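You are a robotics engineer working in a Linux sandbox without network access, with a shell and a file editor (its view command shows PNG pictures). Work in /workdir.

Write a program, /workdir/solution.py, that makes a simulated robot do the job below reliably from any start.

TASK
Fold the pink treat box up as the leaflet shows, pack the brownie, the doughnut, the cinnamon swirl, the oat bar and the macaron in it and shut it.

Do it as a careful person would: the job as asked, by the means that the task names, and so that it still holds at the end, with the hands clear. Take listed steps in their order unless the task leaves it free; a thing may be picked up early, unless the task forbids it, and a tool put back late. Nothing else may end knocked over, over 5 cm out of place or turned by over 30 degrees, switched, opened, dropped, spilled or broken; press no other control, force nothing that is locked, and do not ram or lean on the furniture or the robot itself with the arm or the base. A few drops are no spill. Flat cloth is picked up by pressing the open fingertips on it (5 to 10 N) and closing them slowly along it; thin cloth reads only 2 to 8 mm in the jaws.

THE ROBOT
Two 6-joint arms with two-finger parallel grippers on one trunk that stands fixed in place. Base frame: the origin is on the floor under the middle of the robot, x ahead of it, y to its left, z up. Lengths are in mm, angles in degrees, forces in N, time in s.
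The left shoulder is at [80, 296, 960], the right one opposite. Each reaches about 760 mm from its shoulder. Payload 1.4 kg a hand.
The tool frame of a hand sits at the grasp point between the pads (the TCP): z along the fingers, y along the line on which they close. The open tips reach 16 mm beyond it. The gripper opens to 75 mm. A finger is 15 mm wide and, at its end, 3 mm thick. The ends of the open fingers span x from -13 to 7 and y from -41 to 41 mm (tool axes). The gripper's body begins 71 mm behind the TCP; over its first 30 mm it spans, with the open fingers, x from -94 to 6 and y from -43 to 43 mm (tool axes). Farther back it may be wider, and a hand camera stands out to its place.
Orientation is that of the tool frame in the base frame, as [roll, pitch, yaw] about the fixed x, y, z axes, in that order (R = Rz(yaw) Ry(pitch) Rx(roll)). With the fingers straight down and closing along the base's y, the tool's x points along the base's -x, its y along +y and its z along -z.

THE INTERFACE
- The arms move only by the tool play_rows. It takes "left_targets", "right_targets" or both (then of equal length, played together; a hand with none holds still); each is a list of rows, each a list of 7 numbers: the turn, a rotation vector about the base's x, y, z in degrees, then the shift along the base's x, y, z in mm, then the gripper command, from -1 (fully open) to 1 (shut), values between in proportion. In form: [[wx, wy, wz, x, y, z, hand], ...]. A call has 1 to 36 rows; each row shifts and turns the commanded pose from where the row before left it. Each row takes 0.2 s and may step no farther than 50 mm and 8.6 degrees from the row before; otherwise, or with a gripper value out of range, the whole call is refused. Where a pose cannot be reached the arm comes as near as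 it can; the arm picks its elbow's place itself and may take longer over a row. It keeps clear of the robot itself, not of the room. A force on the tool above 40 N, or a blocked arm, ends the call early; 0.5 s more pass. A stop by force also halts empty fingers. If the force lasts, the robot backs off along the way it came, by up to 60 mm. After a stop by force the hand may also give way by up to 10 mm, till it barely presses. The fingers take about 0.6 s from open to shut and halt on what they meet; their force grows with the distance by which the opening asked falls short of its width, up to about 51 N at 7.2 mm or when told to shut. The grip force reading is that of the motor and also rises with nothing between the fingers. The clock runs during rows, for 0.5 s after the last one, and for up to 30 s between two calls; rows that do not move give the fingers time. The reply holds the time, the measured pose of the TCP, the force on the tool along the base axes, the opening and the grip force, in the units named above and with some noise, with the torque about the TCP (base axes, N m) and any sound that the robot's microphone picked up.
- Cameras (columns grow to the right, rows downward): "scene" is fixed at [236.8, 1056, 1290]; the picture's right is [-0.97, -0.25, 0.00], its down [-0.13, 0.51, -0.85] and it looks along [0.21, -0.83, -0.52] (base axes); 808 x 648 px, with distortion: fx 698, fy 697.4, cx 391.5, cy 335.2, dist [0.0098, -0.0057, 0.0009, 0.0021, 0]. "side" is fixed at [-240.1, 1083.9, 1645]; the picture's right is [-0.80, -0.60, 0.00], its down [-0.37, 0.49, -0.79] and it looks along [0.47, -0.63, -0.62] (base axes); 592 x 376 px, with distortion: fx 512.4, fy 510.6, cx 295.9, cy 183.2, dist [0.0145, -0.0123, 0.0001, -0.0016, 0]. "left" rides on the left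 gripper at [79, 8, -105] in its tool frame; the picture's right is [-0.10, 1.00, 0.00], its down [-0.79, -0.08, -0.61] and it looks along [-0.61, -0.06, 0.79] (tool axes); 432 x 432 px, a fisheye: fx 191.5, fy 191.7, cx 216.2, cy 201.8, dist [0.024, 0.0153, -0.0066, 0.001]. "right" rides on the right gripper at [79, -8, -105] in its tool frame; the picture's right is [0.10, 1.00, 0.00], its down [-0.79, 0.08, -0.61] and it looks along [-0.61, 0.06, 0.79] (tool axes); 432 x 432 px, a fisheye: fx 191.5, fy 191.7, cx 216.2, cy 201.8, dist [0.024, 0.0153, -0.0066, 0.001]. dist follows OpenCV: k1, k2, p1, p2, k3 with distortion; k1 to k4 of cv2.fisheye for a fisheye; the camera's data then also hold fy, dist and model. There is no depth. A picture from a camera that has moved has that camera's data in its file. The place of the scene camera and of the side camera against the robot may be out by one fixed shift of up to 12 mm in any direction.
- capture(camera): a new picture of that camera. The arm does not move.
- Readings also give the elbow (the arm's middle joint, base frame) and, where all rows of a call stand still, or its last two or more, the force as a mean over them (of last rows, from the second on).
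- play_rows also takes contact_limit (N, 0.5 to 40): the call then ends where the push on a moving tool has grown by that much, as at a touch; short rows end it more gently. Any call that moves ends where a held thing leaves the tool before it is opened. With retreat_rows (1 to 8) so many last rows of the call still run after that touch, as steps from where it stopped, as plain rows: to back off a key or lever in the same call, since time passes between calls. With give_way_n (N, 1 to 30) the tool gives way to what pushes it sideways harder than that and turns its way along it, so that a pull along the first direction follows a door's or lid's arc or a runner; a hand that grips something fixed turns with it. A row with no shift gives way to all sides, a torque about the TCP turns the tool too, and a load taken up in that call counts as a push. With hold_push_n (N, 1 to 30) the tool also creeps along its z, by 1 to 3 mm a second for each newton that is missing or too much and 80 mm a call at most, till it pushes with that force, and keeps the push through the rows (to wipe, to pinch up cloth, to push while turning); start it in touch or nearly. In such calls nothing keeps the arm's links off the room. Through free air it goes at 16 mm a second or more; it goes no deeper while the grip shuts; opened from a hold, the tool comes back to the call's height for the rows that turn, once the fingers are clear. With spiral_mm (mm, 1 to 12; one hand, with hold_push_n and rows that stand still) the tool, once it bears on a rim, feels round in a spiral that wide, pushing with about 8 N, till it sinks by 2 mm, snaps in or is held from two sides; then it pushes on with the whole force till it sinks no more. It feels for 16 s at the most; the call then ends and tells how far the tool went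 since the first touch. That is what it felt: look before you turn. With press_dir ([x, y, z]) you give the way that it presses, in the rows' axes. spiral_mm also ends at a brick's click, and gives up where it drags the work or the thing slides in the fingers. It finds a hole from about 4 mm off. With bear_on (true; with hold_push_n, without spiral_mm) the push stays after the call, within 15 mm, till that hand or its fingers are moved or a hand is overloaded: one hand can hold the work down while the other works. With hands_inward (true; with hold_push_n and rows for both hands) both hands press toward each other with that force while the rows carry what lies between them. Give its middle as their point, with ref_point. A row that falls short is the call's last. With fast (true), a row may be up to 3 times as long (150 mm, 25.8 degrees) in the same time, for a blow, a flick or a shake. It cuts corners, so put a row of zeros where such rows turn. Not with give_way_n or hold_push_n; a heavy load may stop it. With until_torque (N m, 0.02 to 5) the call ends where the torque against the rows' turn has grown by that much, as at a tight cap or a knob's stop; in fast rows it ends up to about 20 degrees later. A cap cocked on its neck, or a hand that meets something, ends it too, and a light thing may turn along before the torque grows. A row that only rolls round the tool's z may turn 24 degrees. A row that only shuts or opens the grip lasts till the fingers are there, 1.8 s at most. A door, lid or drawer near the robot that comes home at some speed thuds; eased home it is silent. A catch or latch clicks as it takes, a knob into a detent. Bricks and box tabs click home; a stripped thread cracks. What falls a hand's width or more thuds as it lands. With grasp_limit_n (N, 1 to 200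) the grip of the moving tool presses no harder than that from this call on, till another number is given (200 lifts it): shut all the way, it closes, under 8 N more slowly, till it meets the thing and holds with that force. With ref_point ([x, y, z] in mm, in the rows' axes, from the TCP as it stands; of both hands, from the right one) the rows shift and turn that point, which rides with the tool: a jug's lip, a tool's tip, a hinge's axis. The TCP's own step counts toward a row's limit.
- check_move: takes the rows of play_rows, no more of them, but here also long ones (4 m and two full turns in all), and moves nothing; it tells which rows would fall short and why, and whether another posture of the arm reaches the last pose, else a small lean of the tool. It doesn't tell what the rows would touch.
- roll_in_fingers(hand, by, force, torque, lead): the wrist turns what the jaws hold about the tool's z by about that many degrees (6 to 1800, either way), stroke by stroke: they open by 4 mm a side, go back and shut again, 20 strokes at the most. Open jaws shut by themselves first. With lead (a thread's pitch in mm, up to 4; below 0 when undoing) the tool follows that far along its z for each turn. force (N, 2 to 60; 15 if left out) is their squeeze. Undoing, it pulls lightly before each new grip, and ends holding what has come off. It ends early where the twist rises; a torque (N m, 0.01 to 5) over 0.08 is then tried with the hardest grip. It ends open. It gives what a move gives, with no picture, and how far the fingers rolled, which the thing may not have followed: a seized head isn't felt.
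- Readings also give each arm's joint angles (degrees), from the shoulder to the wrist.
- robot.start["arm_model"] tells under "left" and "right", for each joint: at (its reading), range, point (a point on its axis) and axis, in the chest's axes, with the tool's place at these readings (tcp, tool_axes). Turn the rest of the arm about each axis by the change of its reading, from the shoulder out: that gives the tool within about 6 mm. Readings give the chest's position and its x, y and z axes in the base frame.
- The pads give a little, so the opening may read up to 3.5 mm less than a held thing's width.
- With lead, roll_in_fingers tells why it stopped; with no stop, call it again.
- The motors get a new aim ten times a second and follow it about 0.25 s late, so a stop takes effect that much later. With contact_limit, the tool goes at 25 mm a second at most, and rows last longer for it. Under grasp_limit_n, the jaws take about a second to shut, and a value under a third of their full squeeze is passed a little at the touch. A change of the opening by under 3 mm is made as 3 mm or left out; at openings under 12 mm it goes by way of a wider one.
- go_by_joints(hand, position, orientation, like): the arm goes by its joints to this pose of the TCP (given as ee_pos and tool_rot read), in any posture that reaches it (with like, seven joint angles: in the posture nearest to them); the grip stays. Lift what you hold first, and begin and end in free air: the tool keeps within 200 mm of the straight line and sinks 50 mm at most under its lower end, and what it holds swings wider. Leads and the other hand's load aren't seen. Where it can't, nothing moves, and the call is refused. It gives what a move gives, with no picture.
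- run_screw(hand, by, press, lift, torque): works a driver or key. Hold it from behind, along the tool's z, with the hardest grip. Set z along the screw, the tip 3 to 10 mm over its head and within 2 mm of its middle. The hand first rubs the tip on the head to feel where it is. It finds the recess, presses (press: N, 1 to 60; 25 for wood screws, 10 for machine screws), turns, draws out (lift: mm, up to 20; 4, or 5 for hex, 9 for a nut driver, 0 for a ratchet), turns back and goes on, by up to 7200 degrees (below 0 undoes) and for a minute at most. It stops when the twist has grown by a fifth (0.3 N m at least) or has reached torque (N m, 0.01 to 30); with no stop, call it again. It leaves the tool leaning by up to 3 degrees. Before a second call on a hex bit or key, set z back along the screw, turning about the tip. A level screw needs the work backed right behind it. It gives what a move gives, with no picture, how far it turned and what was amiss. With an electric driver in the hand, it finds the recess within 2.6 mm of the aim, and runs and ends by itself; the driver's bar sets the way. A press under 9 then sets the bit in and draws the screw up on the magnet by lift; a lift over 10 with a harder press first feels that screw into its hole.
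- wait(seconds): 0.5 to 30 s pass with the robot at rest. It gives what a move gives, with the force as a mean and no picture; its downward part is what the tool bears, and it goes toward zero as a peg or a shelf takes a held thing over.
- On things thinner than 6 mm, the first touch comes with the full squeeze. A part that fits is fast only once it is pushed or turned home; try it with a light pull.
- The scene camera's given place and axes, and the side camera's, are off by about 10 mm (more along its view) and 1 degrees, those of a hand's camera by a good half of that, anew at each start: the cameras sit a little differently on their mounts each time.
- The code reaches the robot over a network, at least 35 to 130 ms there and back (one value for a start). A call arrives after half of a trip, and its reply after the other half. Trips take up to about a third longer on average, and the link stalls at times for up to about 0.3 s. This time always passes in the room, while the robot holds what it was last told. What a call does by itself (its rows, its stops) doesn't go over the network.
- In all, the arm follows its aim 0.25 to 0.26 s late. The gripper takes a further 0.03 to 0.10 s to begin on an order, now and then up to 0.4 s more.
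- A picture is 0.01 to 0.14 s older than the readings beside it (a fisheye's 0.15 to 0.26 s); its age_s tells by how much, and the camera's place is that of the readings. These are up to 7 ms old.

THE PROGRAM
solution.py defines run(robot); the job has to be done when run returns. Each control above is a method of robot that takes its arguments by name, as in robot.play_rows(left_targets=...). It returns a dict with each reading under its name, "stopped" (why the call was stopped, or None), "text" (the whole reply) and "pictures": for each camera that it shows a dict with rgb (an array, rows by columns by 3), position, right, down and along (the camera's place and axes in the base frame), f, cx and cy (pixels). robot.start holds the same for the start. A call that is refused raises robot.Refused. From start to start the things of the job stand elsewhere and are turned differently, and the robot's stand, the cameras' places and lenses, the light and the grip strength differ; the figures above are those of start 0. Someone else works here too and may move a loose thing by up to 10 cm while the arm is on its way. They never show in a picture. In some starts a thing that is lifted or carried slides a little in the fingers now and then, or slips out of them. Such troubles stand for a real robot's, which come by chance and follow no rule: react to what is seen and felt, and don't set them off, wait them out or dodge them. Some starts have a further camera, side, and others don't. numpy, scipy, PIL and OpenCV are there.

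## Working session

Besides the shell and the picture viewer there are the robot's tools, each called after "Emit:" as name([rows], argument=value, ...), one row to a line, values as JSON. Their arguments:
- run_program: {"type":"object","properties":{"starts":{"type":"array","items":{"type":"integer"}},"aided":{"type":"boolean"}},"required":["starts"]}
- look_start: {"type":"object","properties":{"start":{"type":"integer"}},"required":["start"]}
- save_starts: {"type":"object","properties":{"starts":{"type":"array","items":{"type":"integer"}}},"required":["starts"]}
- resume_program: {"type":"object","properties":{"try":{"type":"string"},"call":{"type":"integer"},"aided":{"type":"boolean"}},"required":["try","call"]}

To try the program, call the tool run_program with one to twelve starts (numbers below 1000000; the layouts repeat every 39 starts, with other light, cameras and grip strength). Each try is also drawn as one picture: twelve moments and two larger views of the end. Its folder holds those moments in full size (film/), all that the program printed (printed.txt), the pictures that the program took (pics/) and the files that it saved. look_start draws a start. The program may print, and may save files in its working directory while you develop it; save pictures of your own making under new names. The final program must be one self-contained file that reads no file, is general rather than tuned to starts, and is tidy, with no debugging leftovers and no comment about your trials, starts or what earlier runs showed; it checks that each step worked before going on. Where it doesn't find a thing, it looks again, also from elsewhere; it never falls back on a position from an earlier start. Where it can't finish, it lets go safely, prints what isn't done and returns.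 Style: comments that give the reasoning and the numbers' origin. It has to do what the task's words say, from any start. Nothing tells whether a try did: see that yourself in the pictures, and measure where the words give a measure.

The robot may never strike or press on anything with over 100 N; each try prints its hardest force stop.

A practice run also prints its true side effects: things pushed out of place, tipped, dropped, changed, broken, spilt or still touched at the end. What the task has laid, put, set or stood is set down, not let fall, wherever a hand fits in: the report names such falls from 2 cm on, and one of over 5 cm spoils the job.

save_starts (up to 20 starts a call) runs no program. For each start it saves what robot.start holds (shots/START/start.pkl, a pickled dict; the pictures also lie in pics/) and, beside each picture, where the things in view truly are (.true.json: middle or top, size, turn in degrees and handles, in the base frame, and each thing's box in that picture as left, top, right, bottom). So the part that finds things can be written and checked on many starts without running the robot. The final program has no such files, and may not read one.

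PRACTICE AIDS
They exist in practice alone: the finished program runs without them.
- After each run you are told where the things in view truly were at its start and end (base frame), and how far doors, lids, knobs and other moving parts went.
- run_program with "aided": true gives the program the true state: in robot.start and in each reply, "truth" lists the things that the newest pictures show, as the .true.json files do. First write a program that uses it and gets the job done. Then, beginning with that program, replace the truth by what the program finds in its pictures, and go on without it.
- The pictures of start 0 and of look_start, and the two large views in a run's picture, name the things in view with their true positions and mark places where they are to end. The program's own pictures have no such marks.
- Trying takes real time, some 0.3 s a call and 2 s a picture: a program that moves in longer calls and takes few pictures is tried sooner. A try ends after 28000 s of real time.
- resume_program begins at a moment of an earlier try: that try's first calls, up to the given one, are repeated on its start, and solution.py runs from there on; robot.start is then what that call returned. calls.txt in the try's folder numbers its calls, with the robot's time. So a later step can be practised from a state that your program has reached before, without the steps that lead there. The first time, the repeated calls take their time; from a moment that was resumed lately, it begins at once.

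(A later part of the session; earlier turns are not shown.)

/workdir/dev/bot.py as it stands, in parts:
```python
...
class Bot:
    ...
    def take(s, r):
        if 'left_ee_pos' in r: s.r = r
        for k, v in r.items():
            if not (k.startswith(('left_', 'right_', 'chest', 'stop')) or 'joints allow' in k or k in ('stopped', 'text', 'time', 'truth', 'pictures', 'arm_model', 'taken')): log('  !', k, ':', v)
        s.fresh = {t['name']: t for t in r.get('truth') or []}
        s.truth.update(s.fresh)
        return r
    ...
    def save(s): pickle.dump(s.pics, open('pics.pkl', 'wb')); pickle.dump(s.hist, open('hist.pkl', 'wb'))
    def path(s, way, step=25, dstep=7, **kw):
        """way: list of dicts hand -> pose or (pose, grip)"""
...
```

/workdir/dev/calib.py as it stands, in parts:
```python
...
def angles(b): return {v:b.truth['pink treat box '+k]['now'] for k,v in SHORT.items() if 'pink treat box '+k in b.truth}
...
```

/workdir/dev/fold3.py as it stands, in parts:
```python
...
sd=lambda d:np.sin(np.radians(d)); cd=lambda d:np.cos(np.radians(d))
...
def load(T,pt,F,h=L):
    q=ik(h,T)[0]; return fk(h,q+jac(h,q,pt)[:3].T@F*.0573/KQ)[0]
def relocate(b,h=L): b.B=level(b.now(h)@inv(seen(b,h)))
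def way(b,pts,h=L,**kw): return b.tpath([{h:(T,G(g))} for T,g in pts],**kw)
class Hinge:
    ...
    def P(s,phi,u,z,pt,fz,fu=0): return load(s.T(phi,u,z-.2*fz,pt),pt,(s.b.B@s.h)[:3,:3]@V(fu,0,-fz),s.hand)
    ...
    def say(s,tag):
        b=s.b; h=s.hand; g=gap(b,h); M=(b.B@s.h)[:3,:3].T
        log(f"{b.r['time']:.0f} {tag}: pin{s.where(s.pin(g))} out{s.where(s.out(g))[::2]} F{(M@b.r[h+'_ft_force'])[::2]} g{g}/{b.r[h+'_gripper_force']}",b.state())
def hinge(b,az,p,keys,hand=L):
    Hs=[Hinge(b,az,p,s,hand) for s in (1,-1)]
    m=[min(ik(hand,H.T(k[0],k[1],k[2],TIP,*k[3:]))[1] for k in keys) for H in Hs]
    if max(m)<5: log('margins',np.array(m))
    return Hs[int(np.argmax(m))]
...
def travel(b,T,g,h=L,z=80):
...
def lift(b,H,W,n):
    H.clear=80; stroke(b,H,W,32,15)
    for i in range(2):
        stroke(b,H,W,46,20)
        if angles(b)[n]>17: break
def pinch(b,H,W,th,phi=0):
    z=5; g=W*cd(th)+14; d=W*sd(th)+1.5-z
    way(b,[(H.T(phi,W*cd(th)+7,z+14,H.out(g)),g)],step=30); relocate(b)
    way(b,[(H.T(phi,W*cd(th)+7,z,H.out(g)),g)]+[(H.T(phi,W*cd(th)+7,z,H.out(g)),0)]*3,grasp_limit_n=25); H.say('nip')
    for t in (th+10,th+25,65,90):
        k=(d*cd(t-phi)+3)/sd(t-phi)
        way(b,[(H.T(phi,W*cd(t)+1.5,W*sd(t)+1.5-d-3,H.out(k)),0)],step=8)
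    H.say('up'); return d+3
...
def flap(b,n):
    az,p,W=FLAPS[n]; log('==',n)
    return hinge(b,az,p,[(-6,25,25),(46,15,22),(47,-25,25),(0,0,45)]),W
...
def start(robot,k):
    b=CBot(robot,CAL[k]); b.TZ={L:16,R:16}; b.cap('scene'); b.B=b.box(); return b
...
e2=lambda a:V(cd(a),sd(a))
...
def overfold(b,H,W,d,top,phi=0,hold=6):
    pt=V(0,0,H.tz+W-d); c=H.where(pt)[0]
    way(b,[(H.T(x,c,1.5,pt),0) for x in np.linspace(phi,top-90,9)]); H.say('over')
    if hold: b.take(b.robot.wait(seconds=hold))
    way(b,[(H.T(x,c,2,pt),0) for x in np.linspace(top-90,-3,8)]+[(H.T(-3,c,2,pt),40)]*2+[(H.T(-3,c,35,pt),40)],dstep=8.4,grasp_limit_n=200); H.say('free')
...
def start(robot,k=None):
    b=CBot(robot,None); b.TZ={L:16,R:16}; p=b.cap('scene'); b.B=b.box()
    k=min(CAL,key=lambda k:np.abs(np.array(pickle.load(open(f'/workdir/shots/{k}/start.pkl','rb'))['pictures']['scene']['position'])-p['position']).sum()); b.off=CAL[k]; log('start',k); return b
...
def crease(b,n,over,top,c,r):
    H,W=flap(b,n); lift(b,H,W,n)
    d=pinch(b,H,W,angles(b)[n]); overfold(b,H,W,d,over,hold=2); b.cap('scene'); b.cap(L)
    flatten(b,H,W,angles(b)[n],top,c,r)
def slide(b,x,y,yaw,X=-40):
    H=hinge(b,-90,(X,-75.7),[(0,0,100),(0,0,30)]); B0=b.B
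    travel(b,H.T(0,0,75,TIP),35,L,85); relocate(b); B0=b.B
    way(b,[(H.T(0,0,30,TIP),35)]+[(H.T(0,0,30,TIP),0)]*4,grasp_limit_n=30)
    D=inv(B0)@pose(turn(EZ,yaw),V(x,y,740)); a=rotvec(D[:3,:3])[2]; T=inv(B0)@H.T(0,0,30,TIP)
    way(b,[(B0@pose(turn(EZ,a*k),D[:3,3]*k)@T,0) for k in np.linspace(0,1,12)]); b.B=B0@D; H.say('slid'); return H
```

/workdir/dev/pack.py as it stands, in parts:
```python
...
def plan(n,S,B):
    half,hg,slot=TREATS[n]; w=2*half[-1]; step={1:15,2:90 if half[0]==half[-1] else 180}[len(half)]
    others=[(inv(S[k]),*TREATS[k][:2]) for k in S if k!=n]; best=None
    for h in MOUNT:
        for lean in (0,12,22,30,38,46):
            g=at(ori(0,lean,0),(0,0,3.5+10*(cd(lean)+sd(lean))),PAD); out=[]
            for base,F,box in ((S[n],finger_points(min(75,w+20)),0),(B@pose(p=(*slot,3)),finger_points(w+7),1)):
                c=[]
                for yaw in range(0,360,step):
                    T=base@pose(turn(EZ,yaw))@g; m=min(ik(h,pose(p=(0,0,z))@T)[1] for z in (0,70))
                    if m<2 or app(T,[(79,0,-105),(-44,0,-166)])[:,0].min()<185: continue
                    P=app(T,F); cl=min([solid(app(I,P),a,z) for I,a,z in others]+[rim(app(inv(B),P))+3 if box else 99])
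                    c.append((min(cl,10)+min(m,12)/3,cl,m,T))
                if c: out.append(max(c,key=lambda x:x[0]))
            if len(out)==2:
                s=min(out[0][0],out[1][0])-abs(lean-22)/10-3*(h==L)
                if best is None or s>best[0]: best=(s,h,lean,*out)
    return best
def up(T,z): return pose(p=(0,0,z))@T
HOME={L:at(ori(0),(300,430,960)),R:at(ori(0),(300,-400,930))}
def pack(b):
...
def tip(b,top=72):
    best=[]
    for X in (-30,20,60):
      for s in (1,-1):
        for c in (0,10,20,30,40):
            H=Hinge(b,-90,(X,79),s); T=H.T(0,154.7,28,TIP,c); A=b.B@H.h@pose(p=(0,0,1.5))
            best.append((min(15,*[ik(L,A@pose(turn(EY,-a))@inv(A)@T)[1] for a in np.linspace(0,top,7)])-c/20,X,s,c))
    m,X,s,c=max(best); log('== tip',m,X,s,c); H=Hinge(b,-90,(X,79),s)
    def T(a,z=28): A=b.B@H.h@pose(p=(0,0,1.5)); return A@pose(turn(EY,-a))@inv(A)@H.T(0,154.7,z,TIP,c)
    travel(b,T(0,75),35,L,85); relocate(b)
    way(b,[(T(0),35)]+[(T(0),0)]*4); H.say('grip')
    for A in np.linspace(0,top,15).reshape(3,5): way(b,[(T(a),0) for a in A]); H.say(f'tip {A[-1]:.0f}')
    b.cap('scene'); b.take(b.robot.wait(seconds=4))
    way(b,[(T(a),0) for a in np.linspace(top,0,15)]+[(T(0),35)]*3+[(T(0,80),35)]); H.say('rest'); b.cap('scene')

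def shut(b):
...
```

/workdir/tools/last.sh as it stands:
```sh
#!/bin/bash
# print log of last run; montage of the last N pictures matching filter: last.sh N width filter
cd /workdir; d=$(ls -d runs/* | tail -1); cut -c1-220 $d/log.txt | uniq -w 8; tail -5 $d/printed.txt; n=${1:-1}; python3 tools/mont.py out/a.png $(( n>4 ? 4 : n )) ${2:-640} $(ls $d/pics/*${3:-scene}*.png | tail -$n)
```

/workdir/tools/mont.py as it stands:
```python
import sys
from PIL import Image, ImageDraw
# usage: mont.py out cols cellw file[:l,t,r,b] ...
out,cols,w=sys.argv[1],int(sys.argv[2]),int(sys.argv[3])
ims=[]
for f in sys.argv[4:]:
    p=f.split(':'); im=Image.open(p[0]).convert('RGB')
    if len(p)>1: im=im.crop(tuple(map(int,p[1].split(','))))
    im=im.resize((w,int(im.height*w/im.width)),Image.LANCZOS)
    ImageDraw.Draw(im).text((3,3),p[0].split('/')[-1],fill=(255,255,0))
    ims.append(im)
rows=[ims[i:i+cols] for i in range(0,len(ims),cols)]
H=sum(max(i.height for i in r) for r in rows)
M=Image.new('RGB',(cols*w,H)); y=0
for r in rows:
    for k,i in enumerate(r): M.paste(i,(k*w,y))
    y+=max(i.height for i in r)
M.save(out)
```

View /workdir/out/a.png

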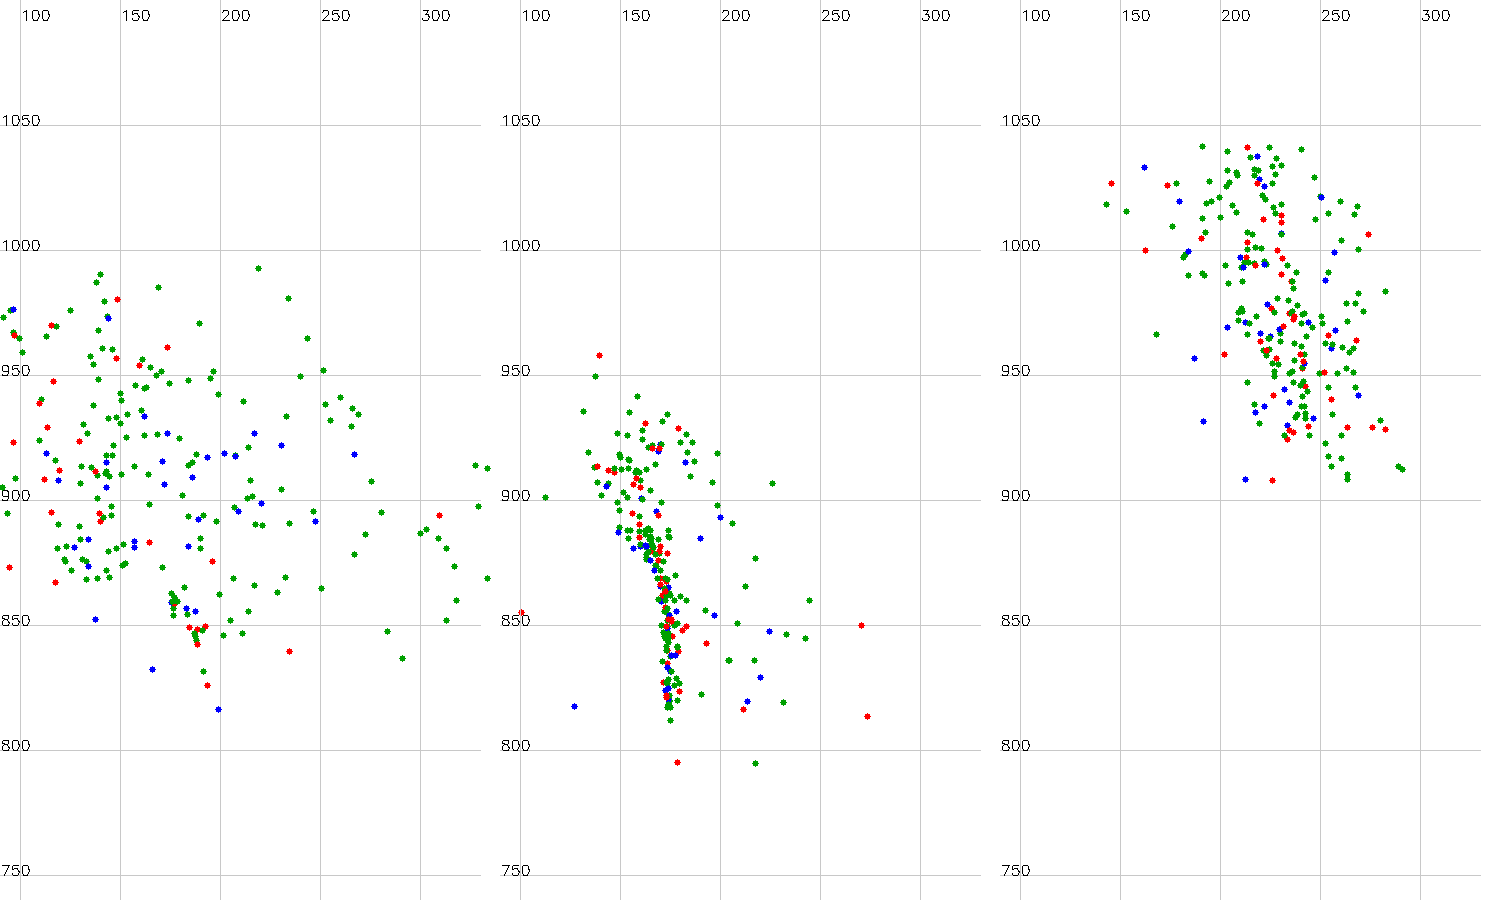

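```bash
cd /workdir
python3 - <<'E'
s=open('dev/pack.py').read()
s=s.replace("app(T,[(79,0,-105),(-44,0,-166)])[:,0].min()<185","min(body(h,T),body(h,up(T,70)))<3").replace("(0,12,22,30,38,46)","(-8,0,12,22,30,38,46)").replace("cd(lean)+sd(lean)","cd(lean)+abs(sd(lean))")
s+='''
def body(h,T):
    c=app(T,V(79,0,-105)); P=app(T,[(x,y,-60) for x in (0,-85) for y in (-55,55)])
    return min(np.hypot(max(0,c[0]-158),max(0,c[2]-832))-36,np.hypot(*(c-MOUNT[h])[:2])-95,(P[:,0]-178+.6*np.maximum(0,P[:,2]-875)).min())
'''
open('dev/pack.py','w').write(s)
E
```

```text
(no output)
```

Emit:
resume_program(try="068_start33", call=377, aided=true)

```text
start 33: the program ran to its end; ended at 767 s after 260 calls; force stops 0; side effects: none; picture: runs/070_start33/film.png
truly, at the start (base frame, mm): pink treat box middle [400.0, 278.0, 741.0], turned 7.0 degrees; brownie middle [222.0, -67.0, 766.0], turned -76.0 degrees; pink treat box inside top [400.0, 280.0, 743.0], turned 7.0 degrees; doughnut middle [305.0, -51.0, 763.0], turned -80.0 degrees; cinnamon swirl middle [389.0, -36.0, 763.0], turned -40.0 degrees; oat bar middle [263.0, -164.0, 763.0], turned 7.0 degrees; macaron middle [381.0, -142.0, 764.0], turned -80.0 degrees; pink treat box left front ear middle [292.0, 158.0, 741.0], turned to -0.0 degrees (shut 90.0, open 0.0); pink treat box wall top middle [418.0, 143.0, 741.0], turned to -0.0 degrees (shut 90.0, open 0.0); pink treat box front wall middle [414.0, 173.0, 741.0], turned to -0.0 degrees (shut 90.0, open 0.0); pink treat box inner wall middle [421.0, 114.0, 741.0], turned to -0.0 degrees (shut 90.0, open 0.0); pink treat box left side middle [278.0, 262.0, 741.0], turned to 0.0 degrees (shut 90.0, open 0.0); serving board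 middle [313.0, -106.0, 746.0], turned -80.0 degrees; pink treat box right front ear middle [536.0, 189.0, 741.0], turned to -0.0 degrees (shut 90.0, open 0.0); pink treat box left back ear middle [265.0, 366.0, 741.0], turned to 0.0 degrees (shut 90.0, open 0.0); pink treat box back wall middle [387.0, 383.0, 741.0], turned to -0.0 degrees (shut 90.0, open 0.0)
truly, at the end (base frame, mm): pink treat box middle [379.0, 134.0, 741.0], turned -1.0 degrees; brownie middle [222.0, -67.0, 766.0], turned -76.0 degrees; pink treat box inside top [379.0, 136.0, 743.0], turned -1.0 degrees; doughnut middle [324.0, 163.0, 754.0], turned 73.0 degrees; cinnamon swirl middle [425.0, 173.0, 754.0], turned 31.0 degrees; oat bar middle [420.0, 112.0, 754.0], turned 179.0 degrees; macaron middle [370.0, 179.0, 755.0], turned 15.0 degrees; serving board middle [313.0, -106.0, 746.0], turned -80.0 degrees; pink treat box lid flap middle [384.0, 377.0, 852.0], turned to 103.0 degrees (shut 90.0, open 0.0); pink treat box left lid wing middle [293.0, 322.0, 820.0], turned to 96.3 degrees (shut 90.0, open 0.0); pink treat box wall top middle [377.0, 59.0, 796.0], turned to 72.6 degrees (shut 90.0, open 0.0); pink treat box front wall middle [377.0, 55.0, 768.0], turned to 89.8 degrees (shut 90.0, open 0.0); pink treat box lid middle [383.0, 326.0, 801.0], turned to -0.5 degrees (shut 90.0, open 0.0); pink treat box inner wall middle [377.0, 62.0, 770.0], turned to 106.3 degrees (shut 90.0, open 0.0); pink treat box left side middle [281.0, 137.0, 768.0], turned to 88.5 degrees (shut 90.0, open 0.0); pink treat box right lid wing middle [477.0, 317.0, 820.0], turned to 83.2 degrees (shut 90.0, open 0.0)
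truly, parts that move: pink treat box left front ear turns from 90 (shut) to 0 (open) degrees: -0 at the start, -0 to -0 on the way, -0 at the end; pink treat box wall top turns from 90 (shut) to 0 (open) degrees: -0 at the start, -0 to 72.6 on the way, 72.6 at the end; pink treat box front wall turns from 90 (shut) to 0 (open) degrees: -0 at the start, -0 to 89.8 on the way, 89.8 at the end; pink treat box inner wall turns from 90 (shut) to 0 (open) degrees: -0 at the start, -0 to 106.3 on the way, 106.3 at the end; pink treat box left side turns from 90 (shut) to 0 (open) degrees: 0 at the start, 0 to 88.5 on the way, 88.5 at the end; pink treat box right front ear turns from 90 (shut) to 0 (open) degrees: -0 at the start, -0 to 89.6 on the way, 89.6 at the end; pink treat box left back ear turns from 90 (shut) to 0 (open) degrees: 0 at the start, 0 to 85.1 on the way, 85.1 at the end; pink treat box back wall turns from 90 (shut) to 0 (open) degrees: -0 at the start, -0 to 28.1 on the way, 28.1 at the end
```

```bash
cd /workdir && tools/last.sh 6 600 | sed -E 's/ (FW|IW|LFE|RFE|LBE|RBE)=[0-9]+//g; s/pin\[[^]]*\] //'
```

```text
left hand would fall short: row 20, 21, 22, 23, 24, 25, 26, 27, 28, 29 (row 20: the arm would meet the robot's body; short by 13.0 mm and 0.0 degrees; no clear posture reaches the last pose from here)
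right hand would fall short: row 27, 28, 29 (row 27: the arm would meet the robot's body; short by 9.0 mm and 0.0 degrees; no clear posture reaches the last pose from here)ls: cannot access 'runs/070_start33/pics/*scene*.png': No such file or directory
Traceback (most recent call last):
AttributeError: '_idat' object has no attribute 'fileno'

During handling of the above exception, another exception occurred:

Traceback (most recent call last):
  File "/workdir/tools/mont.py", line 18, in <module>
    M.save(out)
    ~~~~~~^^^^^
ValueError: cannot write empty image
```

```bash
cd /workdir && cat > solution.py <<'E'
import sys; sys.path.insert(0,'/workdir/dev')
from pack import *
def run(robot):
    b=start(robot); b.strict=1; pack(b); b.cap('scene'); b.cap(L); b.B=b.box(); shut(b)
    b.cap('scene'); b.save()
E
sed -i 's#| tail -$n)$#| tail -$n) 2>/dev/null#' tools/last.sh
```

```text
(no output)
```

Emit:
resume_program(try="068_start33", call=377, aided=true)

```text
start 33: the program ran to its end; ended at 804 s after 43 calls; force stops 0; side effects: none; picture: runs/071_start33/film.png
truly, at the start (base frame, mm): pink treat box middle [400.0, 278.0, 741.0], turned 7.0 degrees; brownie middle [222.0, -67.0, 766.0], turned -76.0 degrees; pink treat box inside top [400.0, 280.0, 743.0], turned 7.0 degrees; doughnut middle [305.0, -51.0, 763.0], turned -80.0 degrees; cinnamon swirl middle [389.0, -36.0, 763.0], turned -40.0 degrees; oat bar middle [263.0, -164.0, 763.0], turned 7.0 degrees; macaron middle [381.0, -142.0, 764.0], turned -80.0 degrees; pink treat box left front ear middle [292.0, 158.0, 741.0], turned to -0.0 degrees (shut 90.0, open 0.0); pink treat box wall top middle [418.0, 143.0, 741.0], turned to -0.0 degrees (shut 90.0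, open 0.0); pink treat box front wall middle [414.0, 173.0, 741.0], turned to -0.0 degrees (shut 90.0, open 0.0); pink treat box inner wall middle [421.0, 114.0, 741.0], turned to -0.0 degrees (shut 90.0, open 0.0); pink treat box left side middle [278.0, 262.0, 741.0], turned to 0.0 degrees (shut 90.0, open 0.0); serving board middle [313.0, -106.0, 746.0], turned -80.0 degrees; pink treat box right front ear middle [536.0, 189.0, 741.0], turned to -0.0 degrees (shut 90.0, open 0.0); pink treat box left back ear middle [265.0, 366.0, 741.0], turned to 0.0 degrees (shut 90.0, open 0.0); pink treat box back wall middle [387.0, 383.0, 741.0], turned to -0.0 degrees (shut 90.0, open 0.0)
truly, at the end (base frame, mm): pink treat box middle [377.0, 110.0, 741.0], turned -2.0 degrees; brownie middle [332.0, 93.0, 757.0], turned 177.0 degrees; pink treat box inside top [377.0, 112.0, 743.0], turned -2.0 degrees; doughnut middle [322.0, 146.0, 754.0], turned 74.0 degrees; cinnamon swirl middle [425.0, 139.0, 754.0], turned 28.0 degrees; oat bar middle [418.0, 87.0, 754.0], turned 178.0 degrees; macaron middle [369.0, 155.0, 755.0], turned 12.0 degrees; pink treat box lid flap middle [384.0, 276.0, 910.0], turned to 103.0 degrees (shut 90.0, open 0.0); pink treat box lid middle [383.0, 265.0, 838.0], turned to 29.8 degrees (shut 90.0, open 0.0); pink treat box left lid wing middle [293.0, 252.0, 850.0], turned to 96.3 degrees (shut 90.0, open 0.0); pink treat box right lid wing middle [477.0, 244.0, 850.0], turned to 84.1 degrees (shut 90.0, open 0.0); pink treat box wall top middle [373.0, 34.0, 796.0], turned to 72.6 degrees (shut 90.0, open 0.0); pink treat box right back ear middle [448.0, 183.0, 769.0], turned to 88.9 degrees (shut 90.0, open 0.0); pink treat box left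 back ear middle [312.0, 191.0, 768.0], turned to 86.0 degrees (shut 90.0, open 0.0); pink treat box inner wall middle [373.0, 38.0, 770.0], turned to 106.3 degrees (shut 90.0, open 0.0); pink treat box back wall middle [381.0, 211.0, 757.0], turned to 34.4 degrees (shut 90.0, open 0.0)
truly, parts that move: pink treat box left front ear turns from 90 (shut) to 0 (open) degrees: -0 at the start, -0 to -0 on the way, -0 at the end; pink treat box wall top turns from 90 (shut) to 0 (open) degrees: -0 at the start, -0 to 72.6 on the way, 72.6 at the end; pink treat box front wall turns from 90 (shut) to 0 (open) degrees: -0 at the start, -0 to 89.8 on the way, 89.7 at the end; pink treat box inner wall turns from 90 (shut) to 0 (open) degrees: -0 at the start, -0 to 106.3 on the way, 106.3 at the end; pink treat box left side turns from 90 (shut) to 0 (open) degrees: 0 at the start, 0 to 89.1 on the way, 89.1 at the end; pink treat box right front ear turns from 90 (shut) to 0 (open) degrees: -0 at the start, -0 to 89.6 on the way, 89.6 at the end; pink treat box left back ear turns from 90 (shut) to 0 (open) degrees: 0 at the start, 0 to 103.2 on the way, 86 at the end; pink treat box back wall turns from 90 (shut) to 0 (open) degrees: -0 at the start, -0 to 85 on the way, 34.4 at the end
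```

```bash
cd /workdir && tools/last.sh 6 600 >/dev/null; d=$(ls -d runs/* | tail -1); tail -5 $d/printed.txt; cat $d/log.txt | sed -E 's/ (FW|IW|LFE|RFE|LBE|RBE)=[0-9]+//g; s/pin\[[^]]*\] //'
```

```text
start 33
== brownie left 0 [99.  33.1  8.5 41.3]
grip: aim[-0.  -0.  13.5] is[-0.2 -2.5 14.4] F[-0.4 -0.4  1.2] g44.3/2.4N box 379,134,741,-1,t0 WT=73 LS=88 RS=89 BW=28 
over: aim[-45.  -22.   84.5] is[-47.3 -22.6  83.2] F[ 1.5 -1.2 -0.6] g44.1/2.6N box 379,134,741,-1,t0 WT=73 LS=88 RS=89 BW=28 
down: aim[-45.  -22.   15.5] is[-46.5 -22.9  17.1] F[-0.9 -0.   5.7] g44.1/1.9N box 379,134,741,-1,t0 WT=73 LS=88 RS=89 BW=28 
brownie [-43.7 -18.8  17. ] 178.0
== shut
787 raise: out[146.7 105.9] F[ 1.1 -1.4] g0.0/40.3 box 379,134,741,-1,t0 LS=88 RS=89 BW=41 LID=1 FL=103 LW=96 RW=83
789 raise: out[ 81.4 158.6] F[ 0.9 -0.9] g0.0/40.0 box 379,134,741,-1,t0 LS=88 RS=89 BW=61 LID=6 FL=103 LW=96 RW=83
791 raise: out[  4.6 183.3] F[ 0.6 -0.9] g0.0/40.5 box 377,119,742,-2,t1 LS=88 RS=89 BW=77 LID=8 FL=103 LW=96 RW=83
793 wedge: out[ 14.8 191. ] F[ 2.6 -0.5] g0.0/40.4 box 377,119,741,-2,t0 LS=88 RS=89 BW=78 LID=8 FL=103 LW=96 RW=83
794 break: out[  5.  190.9] F[2.7 5.4] g0.0/40.8 box 377,119,741,-2,t0 LS=88 RS=89 BW=78 LID=11 FL=103 LW=96 RW=83
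795 break: out[-22.4 178.2] F[0.7 9. ] g0.0/40.0 box 377,118,741,-2,t0 WT=73 LS=88 BW=85 LID=15 FL=103 LW=96 RW=83
797 break: out[-48.4 154.8] F[1.7 3.8] g0.0/40.7 box 377,118,741,-2,t0 WT=73 LS=88 BW=60 LID=60 FL=103 LW=96 RW=84
798 break: out[-47.8 150.6] F[-1.4 28.8] g0.0/39.9 box 377,118,741,-2,t0 WT=73 LS=89 BW=60 LID=61 FL=103 LW=97 RW=84
799 lid 50: out[-48.  149.9] F[-2.5 28. ] g0.0/40.3 box 377,118,741,-2,t0 WT=73 LS=89 BW=61 LID=61 FL=103 LW=97 RW=84
803 up: out[-54.4 152.1] F[5.7 9.4] g0.0/40.0 box 377,119,741,-2,t0 WT=73 LS=89 BW=62 LID=61 FL=103 LW=97 RW=84
UNREACH left [-33.4  39.3  60.7  91.7  19.  -32.4] -3.7058235974405136
  ! left hand out of reach, approached as far as the arm can : row 3 (row 3: joint 4 at its end (1 is at the shoulder); short by 9.0 mm and 0.0 degrees)
STOP 
box 377,110,741,-2,t0 WT=73 BW=35 LID=30 FL=103 LW=96 RW=84
```

```bash
cd /workdir && grep -n "" runs/071_start33/calls.txt | sed -n '392,402p'; python3 tools/mont.py out/a.png 4 480 $(ls runs/071_start33/pics/*scene*.png | tail -4) $(ls runs/071_start33/pics/*left*.png | tail -4)
```

```text
392:392 773.9 s capture
393:393 776.1 s play_rows
394:394 778.6 s play_rows
395:395 778.6 s capture
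396:396 778.7 s capture
397:397 778.8 s capture
398:398 784.5 s play_rows
399:399 784.6 s capture
400:400 786.6 s play_rows
401:401 788.8 s play_rows
402:402 791.0 s play_rows
```

View /workdir/out/a.png

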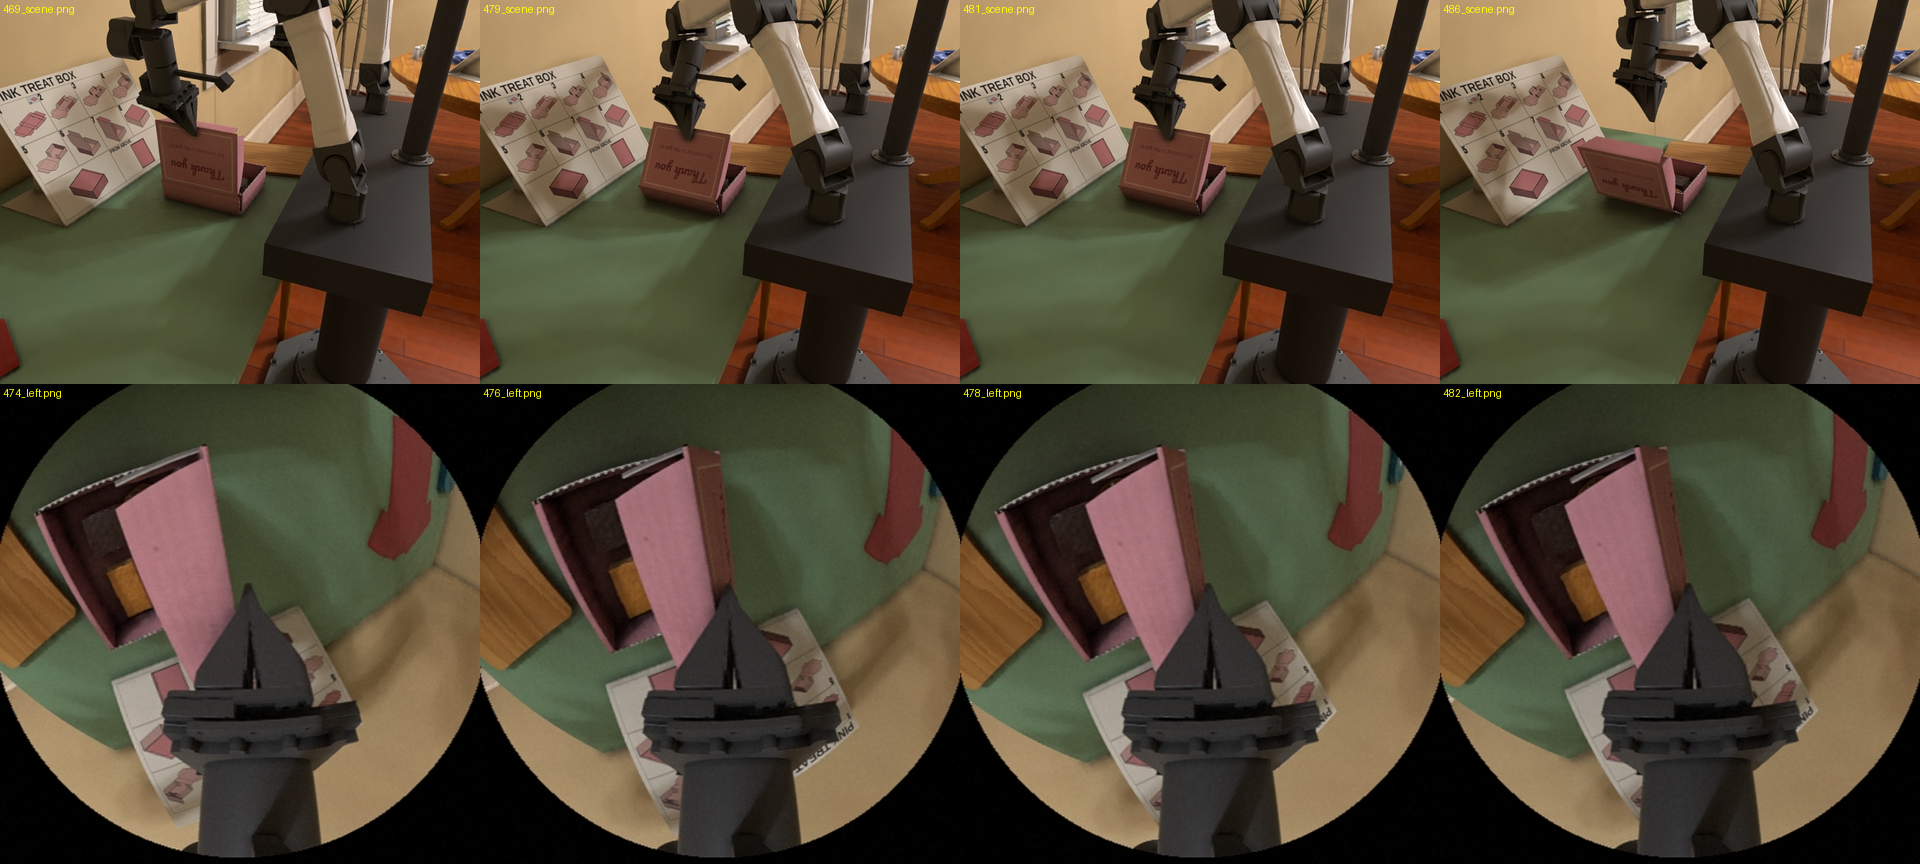

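```bash
cd /workdir
cat >> dev/pack.py <<'E'
def shut(b):
    M=ori(90,45,90); p=V(-12,0,16); S=lambda d,z: b.B@at(M,(0,-80.5-d,z),p)
    travel(b,S(15,40),60,R,90); relocate(b,R); way(b,[(S(0,35),60)],R)
    H=hinge(b,90,(0,79),[(-20,150,70),(-40,10,160),(-40,0,100),(0,-130,56)]); A=angles(b); log('== shut')
    def T(bw,phi,d,off=0): return H.T(phi,*(V(0,1.5)+202.5*e2(bw)+1.5*e2(bw-90)-d*e2(phi+90)+(np.interp(d,[0,26,45,70],[3,7,13,22])+off)*e2(phi)),TIP)
    def U(lid,r,phi,off=0): return H.T(phi,*(V(0,54.7)+r*e2(90+lid)+(3+off)*e2(lid)),TIP)
    bw=A['BW']; travel(b,T(bw,-20,40,15),0,L,150); relocate(b)
    way(b,[(T(bw+(75-bw)*k,-20-20*k,40-10*k),0) for k in np.linspace(0,1,10)]+[(U(0,115,-40),0)],step=20); H.say('raise')
    way(b,[(U(x,115-x,-40),0) for x in (5,10,15,20,25,30)]); H.say('break'); b.cap(L)
    way(b,[(U(15,r,-40),0) for r in (80,60,40)],step=12); H.say('low'); relocate(b); b.cap('scene')
    for lid,r in ((25,40),(35,40),(45,42),(55,46),(65,52),(72,60),(78,70),(84,80),(90,90)):
        way(b,[(U(lid,r,-40+lid*.3,-2),0)],step=8); H.say(f'lid {lid}'); b.cap(L)
        if b.r['left_ft_force'][2]>12: break
    b.by(R,(0,-40,40)); travel(b,HOME[R],75,R,130)
    way(b,[(U(88,135,0),0)],step=10); H.say('front')
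    for f in (4,8,12,16): way(b,[(load(U(90,135,0),TIP,V(0,0,-f)),0)]*4); H.say(f'press {f}')
    b.cap('scene'); b.cap(L); b.take(b.robot.wait(seconds=3))
    way(b,[(U(84,135,0),0)],step=8); H.say('up'); b.by(L,(0,0,60)); H.say('up'); b.cap('scene'); b.cap(L)
E
cat > solution.py <<'E'
import sys; sys.path.insert(0,'/workdir/dev')
from pack import *
def run(robot):
    b=start(robot); b.strict=1; travel(b,at(ori(0),(380,380,900)),0,L,150); shut(b)
    b.cap('scene'); b.save()
E
cat > tools/lg.sh <<'E'
#!/bin/bash
cd /workdir; d=$(ls -d runs/* | tail -1); tail -5 $d/printed.txt; cat $d/log.txt | sed -E "s/ (${1:-FW|IW|LFE|RFE})=[0-9]+//g; s/pin\[[^]]*\] //" | cut -c1-200
E
chmod +x tools/lg.sh
```

```text
(no output)
```

Emit:
resume_program(try="071_start33", call=397, aided=true)

```text
start 33: the program ran to its end; ended at 812 s after 34 calls; force stops 0; side effects: treat box lid is still touched; picture: runs/072_start33/film.png
truly, at the start (base frame, mm): pink treat box middle [400.0, 278.0, 741.0], turned 7.0 degrees; brownie middle [222.0, -67.0, 766.0], turned -76.0 degrees; pink treat box inside top [400.0, 280.0, 743.0], turned 7.0 degrees; doughnut middle [305.0, -51.0, 763.0], turned -80.0 degrees; cinnamon swirl middle [389.0, -36.0, 763.0], turned -40.0 degrees; oat bar middle [263.0, -164.0, 763.0], turned 7.0 degrees; macaron middle [381.0, -142.0, 764.0], turned -80.0 degrees; pink treat box left front ear middle [292.0, 158.0, 741.0], turned to -0.0 degrees (shut 90.0, open 0.0); pink treat box wall top middle [418.0, 143.0, 741.0], turned to -0.0 degrees (shut 90.0, open 0.0); pink treat box front wall middle [414.0, 173.0, 741.0], turned to -0.0 degrees (shut 90.0, open 0.0); pink treat box inner wall middle [421.0, 114.0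, 741.0], turned to -0.0 degrees (shut 90.0, open 0.0); pink treat box left side middle [278.0, 262.0, 741.0], turned to 0.0 degrees (shut 90.0, open 0.0); serving board middle [313.0, -106.0, 746.0], turned -80.0 degrees; pink treat box right front ear middle [536.0, 189.0, 741.0], turned to -0.0 degrees (shut 90.0, open 0.0); pink treat box left back ear middle [265.0, 366.0, 741.0], turned to 0.0 degrees (shut 90.0, open 0.0); pink treat box back wall middle [387.0, 383.0, 741.0], turned to -0.0 degrees (shut 90.0, open 0.0)
truly, at the end (base frame, mm): pink treat box middle [378.0, 115.0, 741.0], turned -2.0 degrees; brownie middle [334.0, 99.0, 757.0], turned 177.0 degrees; pink treat box inside top [378.0, 117.0, 743.0], turned -2.0 degrees; doughnut middle [323.0, 152.0, 754.0], turned 75.0 degrees; cinnamon swirl middle [425.0, 154.0, 754.0], turned 29.0 degrees; oat bar middle [419.0, 92.0, 754.0], turned 178.0 degrees; macaron middle [370.0, 160.0, 755.0], turned 12.0 degrees; pink treat box lid middle [378.0, 120.0, 796.0], turned to 88.5 degrees (shut 90.0, open 0.0); pink treat box lid flap middle [375.0, 51.0, 776.0], turned to 102.8 degrees (shut 90.0, open 0.0); pink treat box wall top middle [375.0, 40.0, 796.0], turned to 72.6 degrees (shut 90.0, open 0.0); pink treat box back wall middle [381.0, 194.0, 768.0], turned to 90.5 degrees (shut 90.0, open 0.0); pink treat box inner wall middle [375.0, 43.0, 770.0], turned to 106.3 degrees (shut 90.0, open 0.0); pink treat box front wall middle [375.0, 36.0, 768.0], turned to 89.8 degrees (shut 90.0, open 0.0); pink treat box left lid wing middle [288.0, 120.0, 776.0], turned to 96.2 degrees (shut 90.0, open 0.0); pink treat box right lid wing middle [471.0, 112.0, 776.0], turned to 87.9 degrees (shut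 90.0, open 0.0); pink treat box left side middle [281.0, 119.0, 768.0], turned to 89.2 degrees (shut 90.0, open 0.0)
truly, parts that move: pink treat box left front ear turns from 90 (shut) to 0 (open) degrees: -0 at the start, -0 to 89.6 on the way, 89.6 at the end; pink treat box wall top turns from 90 (shut) to 0 (open) degrees: -0 at the start, -0 to 72.6 on the way, 72.6 at the end; pink treat box front wall turns from 90 (shut) to 0 (open) degrees: -0 at the start, -0 to 90 on the way, 89.8 at the end; pink treat box inner wall turns from 90 (shut) to 0 (open) degrees: -0 at the start, -0 to 106.3 on the way, 106.3 at the end; pink treat box left side turns from 90 (shut) to 0 (open) degrees: 0 at the start, 0 to 89.2 on the way, 89.2 at the end; pink treat box right front ear turns from 90 (shut) to 0 (open) degrees: -0 at the start, -0 to 89.6 on the way, 89.6 at the end; pink treat box left back ear turns from 90 (shut) to 0 (open) degrees: 0 at the start, 0 to 90.1 on the way, 90 at the end; pink treat box back wall turns from 90 (shut) to 0 (open) degrees: -0 at the start, -0 to 90.5 on the way, 90.5 at the end
```

```bash
cd /workdir && tools/lg.sh
```

```text
start 33
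== shut
795 raise: out[  5.1 168.9] F[ 1.4 -0.1] g0.0/40.6 box 378,123,741,-1,t0 WT=73 LID=8 FL=103 LW=96 RW=83
797 break: out[-37.1 130.5] F[1.9 1.2] g0.0/40.2 box 378,123,741,-2,t0 WT=73 LID=17 FL=103 LW=96 RW=83
799 low: out[-6.7 94.5] F[1.1 0.5] g0.0/40.3 box 378,123,741,-2,t0 WT=73 LBE=89 BW=84 LID=8 FL=103 LW=96
800 lid 25: out[-10.7  89.4] F[3.4 0.3] g0.0/40.6 box 378,121,742,-2,t0 WT=73 LBE=90 RBE=90 BW=90 LID=14 FL=103 LW=96
801 lid 35: out[-15.   85.6] F[4.5 1.4] g0.0/41.0 box 378,118,742,-2,t0 WT=73 LBE=90 RBE=90 BW=90 LID=18 FL=103 LW=96
802 lid 45: out[-20.3  82.6] F[4.1 0.8] g0.0/40.4 box 378,117,741,-2,t0 WT=73 LBE=90 RBE=90 BW=90 LID=26 LW=96 RW=83
803 lid 55: out[-26.4  80. ] F[5.3 1.9] g0.0/40.6 box 378,116,742,-2,t0 WT=73 LBE=90 RBE=90 BW=90 LID=37 LW=96 RW=83
804 lid 65: out[-34.6  76.5] F[5.1 2.8] g0.0/40.0 box 378,115,741,-2,t0 WT=73 LBE=90 RBE=90 BW=90 LID=50 FL=103 LW=96
805 lid 72: out[-49.7  73.8] F[1.7 1.7] g0.0/39.9 box 378,115,741,-2,t0 WT=73 LBE=90 RBE=90 BW=90 LID=66 FL=103 LW=96
806 lid 78: out[-63.4  71. ] F[3.2 2.6] g0.0/40.1 box 378,115,741,-2,t0 WT=73 LBE=90 RBE=90 BW=90 LID=74 FL=103 LW=96
807 lid 84: out[-75.1  65.6] F[1.9 2.7] g0.0/40.3 box 378,115,741,-2,t0 WT=73 LBE=90 BW=90 LID=81 FL=103 LW=96 RW=88
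808 lid 90: out[-87.2  57.7] F[1.5 2.7] g0.0/40.4 box 378,115,741,-2,t0 WT=73 LS=89 BW=90 LID=88 FL=103 LW=96 RW=88
  ! right hand out of reach, approached as far as the arm can : row 9 (row 9: the arm would meet the other arm; short by 7.0 mm and 5.0 degrees)
STOP 
box 378,115,741,-2,t0 WT=73 LS=89 BW=90 LID=88 FL=103 LW=96 RW=88
```

```bash
cd /workdir && tail -4 runs/072_start33/calls.txt
cat > solution.py <<'E'
import sys; sys.path.insert(0,'/workdir/dev')
from pack import *
def run(robot):
    b=start(robot); b.strict=1
    b.by(R,(0,-150,30)); relocate(b)
    H=hinge(b,90,(0,79),[(-20,150,70),(-40,10,160),(-40,0,100),(0,-130,56)])
    def U(lid,r,phi,off=0): return H.T(phi,*(V(0,54.7)+r*e2(90+lid)+(3+off)*e2(lid)),TIP)
    way(b,[(U(89,135,0),0)],step=10); H.say('front')
    for f in (4,8,12,16,20): way(b,[(load(U(91,135,0),TIP,V(0,0,-f)),0)]*4); H.say(f'press {f}')
    b.cap('scene'); b.cap(L); b.take(b.robot.wait(seconds=3))
    for a in (86,80,70,60): way(b,[(U(a,135,0),0)]*3,step=8); H.say('up')
    b.cap('scene'); b.cap(L); b.save()
E
```

```text
428 808.2 s capture
429 809.4 s play_rows
430 811.8 s play_rows
431 811.8 s capture
```

Emit:
resume_program(try="072_start33", call=429, aided=true)

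```text
start 33: the program ran to its end; ended at 831 s after 18 calls; force stops 0; side effects: treat box lid is still touched; picture: runs/073_start33/film.png
truly, at the start (base frame, mm): pink treat box middle [400.0, 278.0, 741.0], turned 7.0 degrees; brownie middle [222.0, -67.0, 766.0], turned -76.0 degrees; pink treat box inside top [400.0, 280.0, 743.0], turned 7.0 degrees; doughnut middle [305.0, -51.0, 763.0], turned -80.0 degrees; cinnamon swirl middle [389.0, -36.0, 763.0], turned -40.0 degrees; oat bar middle [263.0, -164.0, 763.0], turned 7.0 degrees; macaron middle [381.0, -142.0, 764.0], turned -80.0 degrees; pink treat box left front ear middle [292.0, 158.0, 741.0], turned to -0.0 degrees (shut 90.0, open 0.0); pink treat box wall top middle [418.0, 143.0, 741.0], turned to -0.0 degrees (shut 90.0, open 0.0); pink treat box front wall middle [414.0, 173.0, 741.0], turned to -0.0 degrees (shut 90.0, open 0.0); pink treat box inner wall middle [421.0, 114.0, 741.0], turned to -0.0 degrees (shut 90.0, open 0.0); pink treat box left side middle [278.0, 262.0, 741.0], turned to 0.0 degrees (shut 90.0, open 0.0); serving board middle [313.0, -106.0, 746.0], turned -80.0 degrees; pink treat box right front ear middle [536.0, 189.0, 741.0], turned to -0.0 degrees (shut 90.0, open 0.0); pink treat box left back ear middle [265.0, 366.0, 741.0], turned to 0.0 degrees (shut 90.0, open 0.0); pink treat box back wall middle [387.0, 383.0, 741.0], turned to -0.0 degrees (shut 90.0, open 0.0)
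truly, at the end (base frame, mm): pink treat box middle [378.0, 112.0, 741.0], turned -2.0 degrees; brownie middle [334.0, 96.0, 757.0], turned 177.0 degrees; pink treat box inside top [378.0, 114.0, 743.0], turned -2.0 degrees; doughnut middle [324.0, 149.0, 754.0], turned 75.0 degrees; cinnamon swirl middle [426.0, 152.0, 754.0], turned 29.0 degrees; oat bar middle [420.0, 90.0, 754.0], turned 178.0 degrees; macaron middle [370.0, 158.0, 755.0], turned 12.0 degrees; pink treat box lid flap middle [376.0, 59.0, 841.0], turned to 102.8 degrees (shut 90.0, open 0.0); pink treat box lid middle [379.0, 130.0, 828.0], turned to 68.0 degrees (shut 90.0, open 0.0); pink treat box wall top middle [375.0, 36.0, 796.0], turned to 72.5 degrees (shut 90.0, open 0.0); pink treat box inner wall middle [375.0, 40.0, 770.0], turned to 106.3 degrees (shut 90.0, open 0.0); pink treat box front wall middle [375.0, 33.0, 768.0], turned to 89.8 degrees (shut 90.0, open 0.0); pink treat box right lid wing middle [471.0, 114.0, 812.0], turned to 87.7 degrees (shut 90.0, open 0.0); pink treat box left lid wing middle [289.0, 122.0, 812.0], turned to 96.2 degrees (shut 90.0, open 0.0); serving board middle [313.0, -106.0, 746.0], turned -80.0 degrees; pink treat box right side middle [475.0, 108.0, 768.0], turned to 89.6 degrees (shut 90.0, open 0.0)
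truly, parts that move: pink treat box left front ear turns from 90 (shut) to 0 (open) degrees: -0 at the start, -0 to 89.6 on the way, 89.6 at the end; pink treat box wall top turns from 90 (shut) to 0 (open) degrees: -0 at the start, -0 to 72.6 on the way, 72.5 at the end; pink treat box front wall turns from 90 (shut) to 0 (open) degrees: -0 at the start, -0 to 90 on the way, 89.8 at the end; pink treat box inner wall turns from 90 (shut) to 0 (open) degrees: -0 at the start, -0 to 106.3 on the way, 106.3 at the end; pink treat box left side turns from 90 (shut) to 0 (open) degrees: 0 at the start, 0 to 89.6 on the way, 89.6 at the end; pink treat box right front ear turns from 90 (shut) to 0 (open) degrees: -0 at the start, -0 to 89.6 on the way, 89.6 at the end; pink treat box left back ear turns from 90 (shut) to 0 (open) degrees: 0 at the start, 0 to 90.1 on the way, 90 at the end; pink treat box back wall turns from 90 (shut) to 0 (open) degrees: -0 at the start, -0 to 90.5 on the way, 90.5 at the end
```

```bash
cd /workdir && tools/lg.sh; d=$(ls -d runs/* | tail -1); python3 tools/mont.py out/a.png 2 700 $(ls $d/pics/*scene*.png | tail -2) $(ls $d/pics/*left*.png | tail -2)
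```

```text
start 33
814 front: out[-136.9   58.9] F[2. 1.] g0.0/40.3 box 378,112,741,-2,t0 WT=73 RS=89 LID=89 FL=103 LW=96 RW=88
815 press 4: out[-137.    53.7] F[0.2 1.3] g0.0/40.1 box 378,112,741,-2,t0 WT=73 RS=89 LID=91 FL=103 LW=96 RW=88
816 press 8: out[-136.6   50.4] F[-0.1  1.7] g0.0/40.0 box 378,112,741,-2,t0 WT=73 RS=90 LID=92 FL=103 LW=96 RW=88
818 press 12: out[-135.7   49.3] F[0.6 3.6] g0.0/40.4 box 378,112,741,-2,t0 WT=73 RS=90 LID=93 FL=103 LW=96 RW=88
819 press 16: out[-136.2   48.9] F[1.7 6. ] g0.0/40.2 box 378,112,741,-2,t0 WT=73 RS=90 LID=93 FL=103 LW=96 RW=88
820 press 20: out[-136.3   48.1] F[2.2 8.2] g0.0/40.2 box 378,112,741,-2,t0 WT=73 RS=90 LID=93 FL=103 LW=96 RW=88
826 up: out[-137.4   64. ] F[-1.4  0. ] g0.0/40.8 box 378,112,741,-2,t0 WT=73 LS=90 RS=90 LID=88 FL=103 LW=96 RW=88
827 up: out[-135.7   79.9] F[ 0.7 -0.1] g0.0/40.5 box 378,112,741,-2,t0 WT=73 LS=90 RS=90 LID=84 FL=103 LW=96 RW=88
829 up: out[-129.1  100.4] F[ 0.3 -0.3] g0.0/40.2 box 378,112,741,-2,t0 WT=72 RS=90 LID=76 FL=103 LW=96 RW=88
830 up: out[-118.5  121.1] F[-0.5 -0.6] g0.0/40.1 box 378,112,741,-2,t0 WT=72 RS=90 LID=68 FL=103 LW=96 RW=88
```

```bash
cd /workdir
cat >> dev/pack.py <<'E'
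def reseat(b):
    H=hinge(b,-90,(0,-73),[(0,0,100),(0,0,55)])
    travel(b,H.T(0,0,75,TIP),0,L,85); relocate(b); H.say('reseat')
    for f in (0,8,16,22,28): way(b,[(H.P(0,0,58,TIP,f),0)]*7,step=8); H.say(f'f {f}')
    way(b,[(H.T(0,0,80,TIP),0)]); H.say('off')
E
sed -i 's/way(b,\[(T(0),35)\]+\[(T(0),0)\]\*4); H.say/way(b,[(T(0),35)]+[(T(0),0)]*5,grasp_limit_n=40); H.say/; s/for X in (-30,20,60):/for X in (-55,):/; s/def T(a,z=28)/def T(a,z=14)/; s/    last=R$/    last=L; travel(b,HOME[R],75,R,130)/' dev/pack.py
cat > solution.py <<'E'
import sys; sys.path.insert(0,'/workdir/dev')
from pack import *
def run(robot):
    b=start(robot); b.strict=1; relocate(b)
    H=slide(b,425,190,0); way(b,[(H.T(0,0,30,TIP),35)]*3)
    H,W=flap(b,'FL'); lift(b,H,W,'FL'); d=pinch(b,H,W,angles(b)['FL']); overfold(b,H,W,d,108,hold=0)
    crease(b,'RW',125,160,-42,22); crease(b,'LW',125,155,-42,22)
    H=slide(b,370,130,0); way(b,[(H.T(0,0,30,TIP),35)]*3)
    tip(b); reseat(b); pack(b)
    b.cap('scene'); b.save()
E
```

```text
(no output)
```

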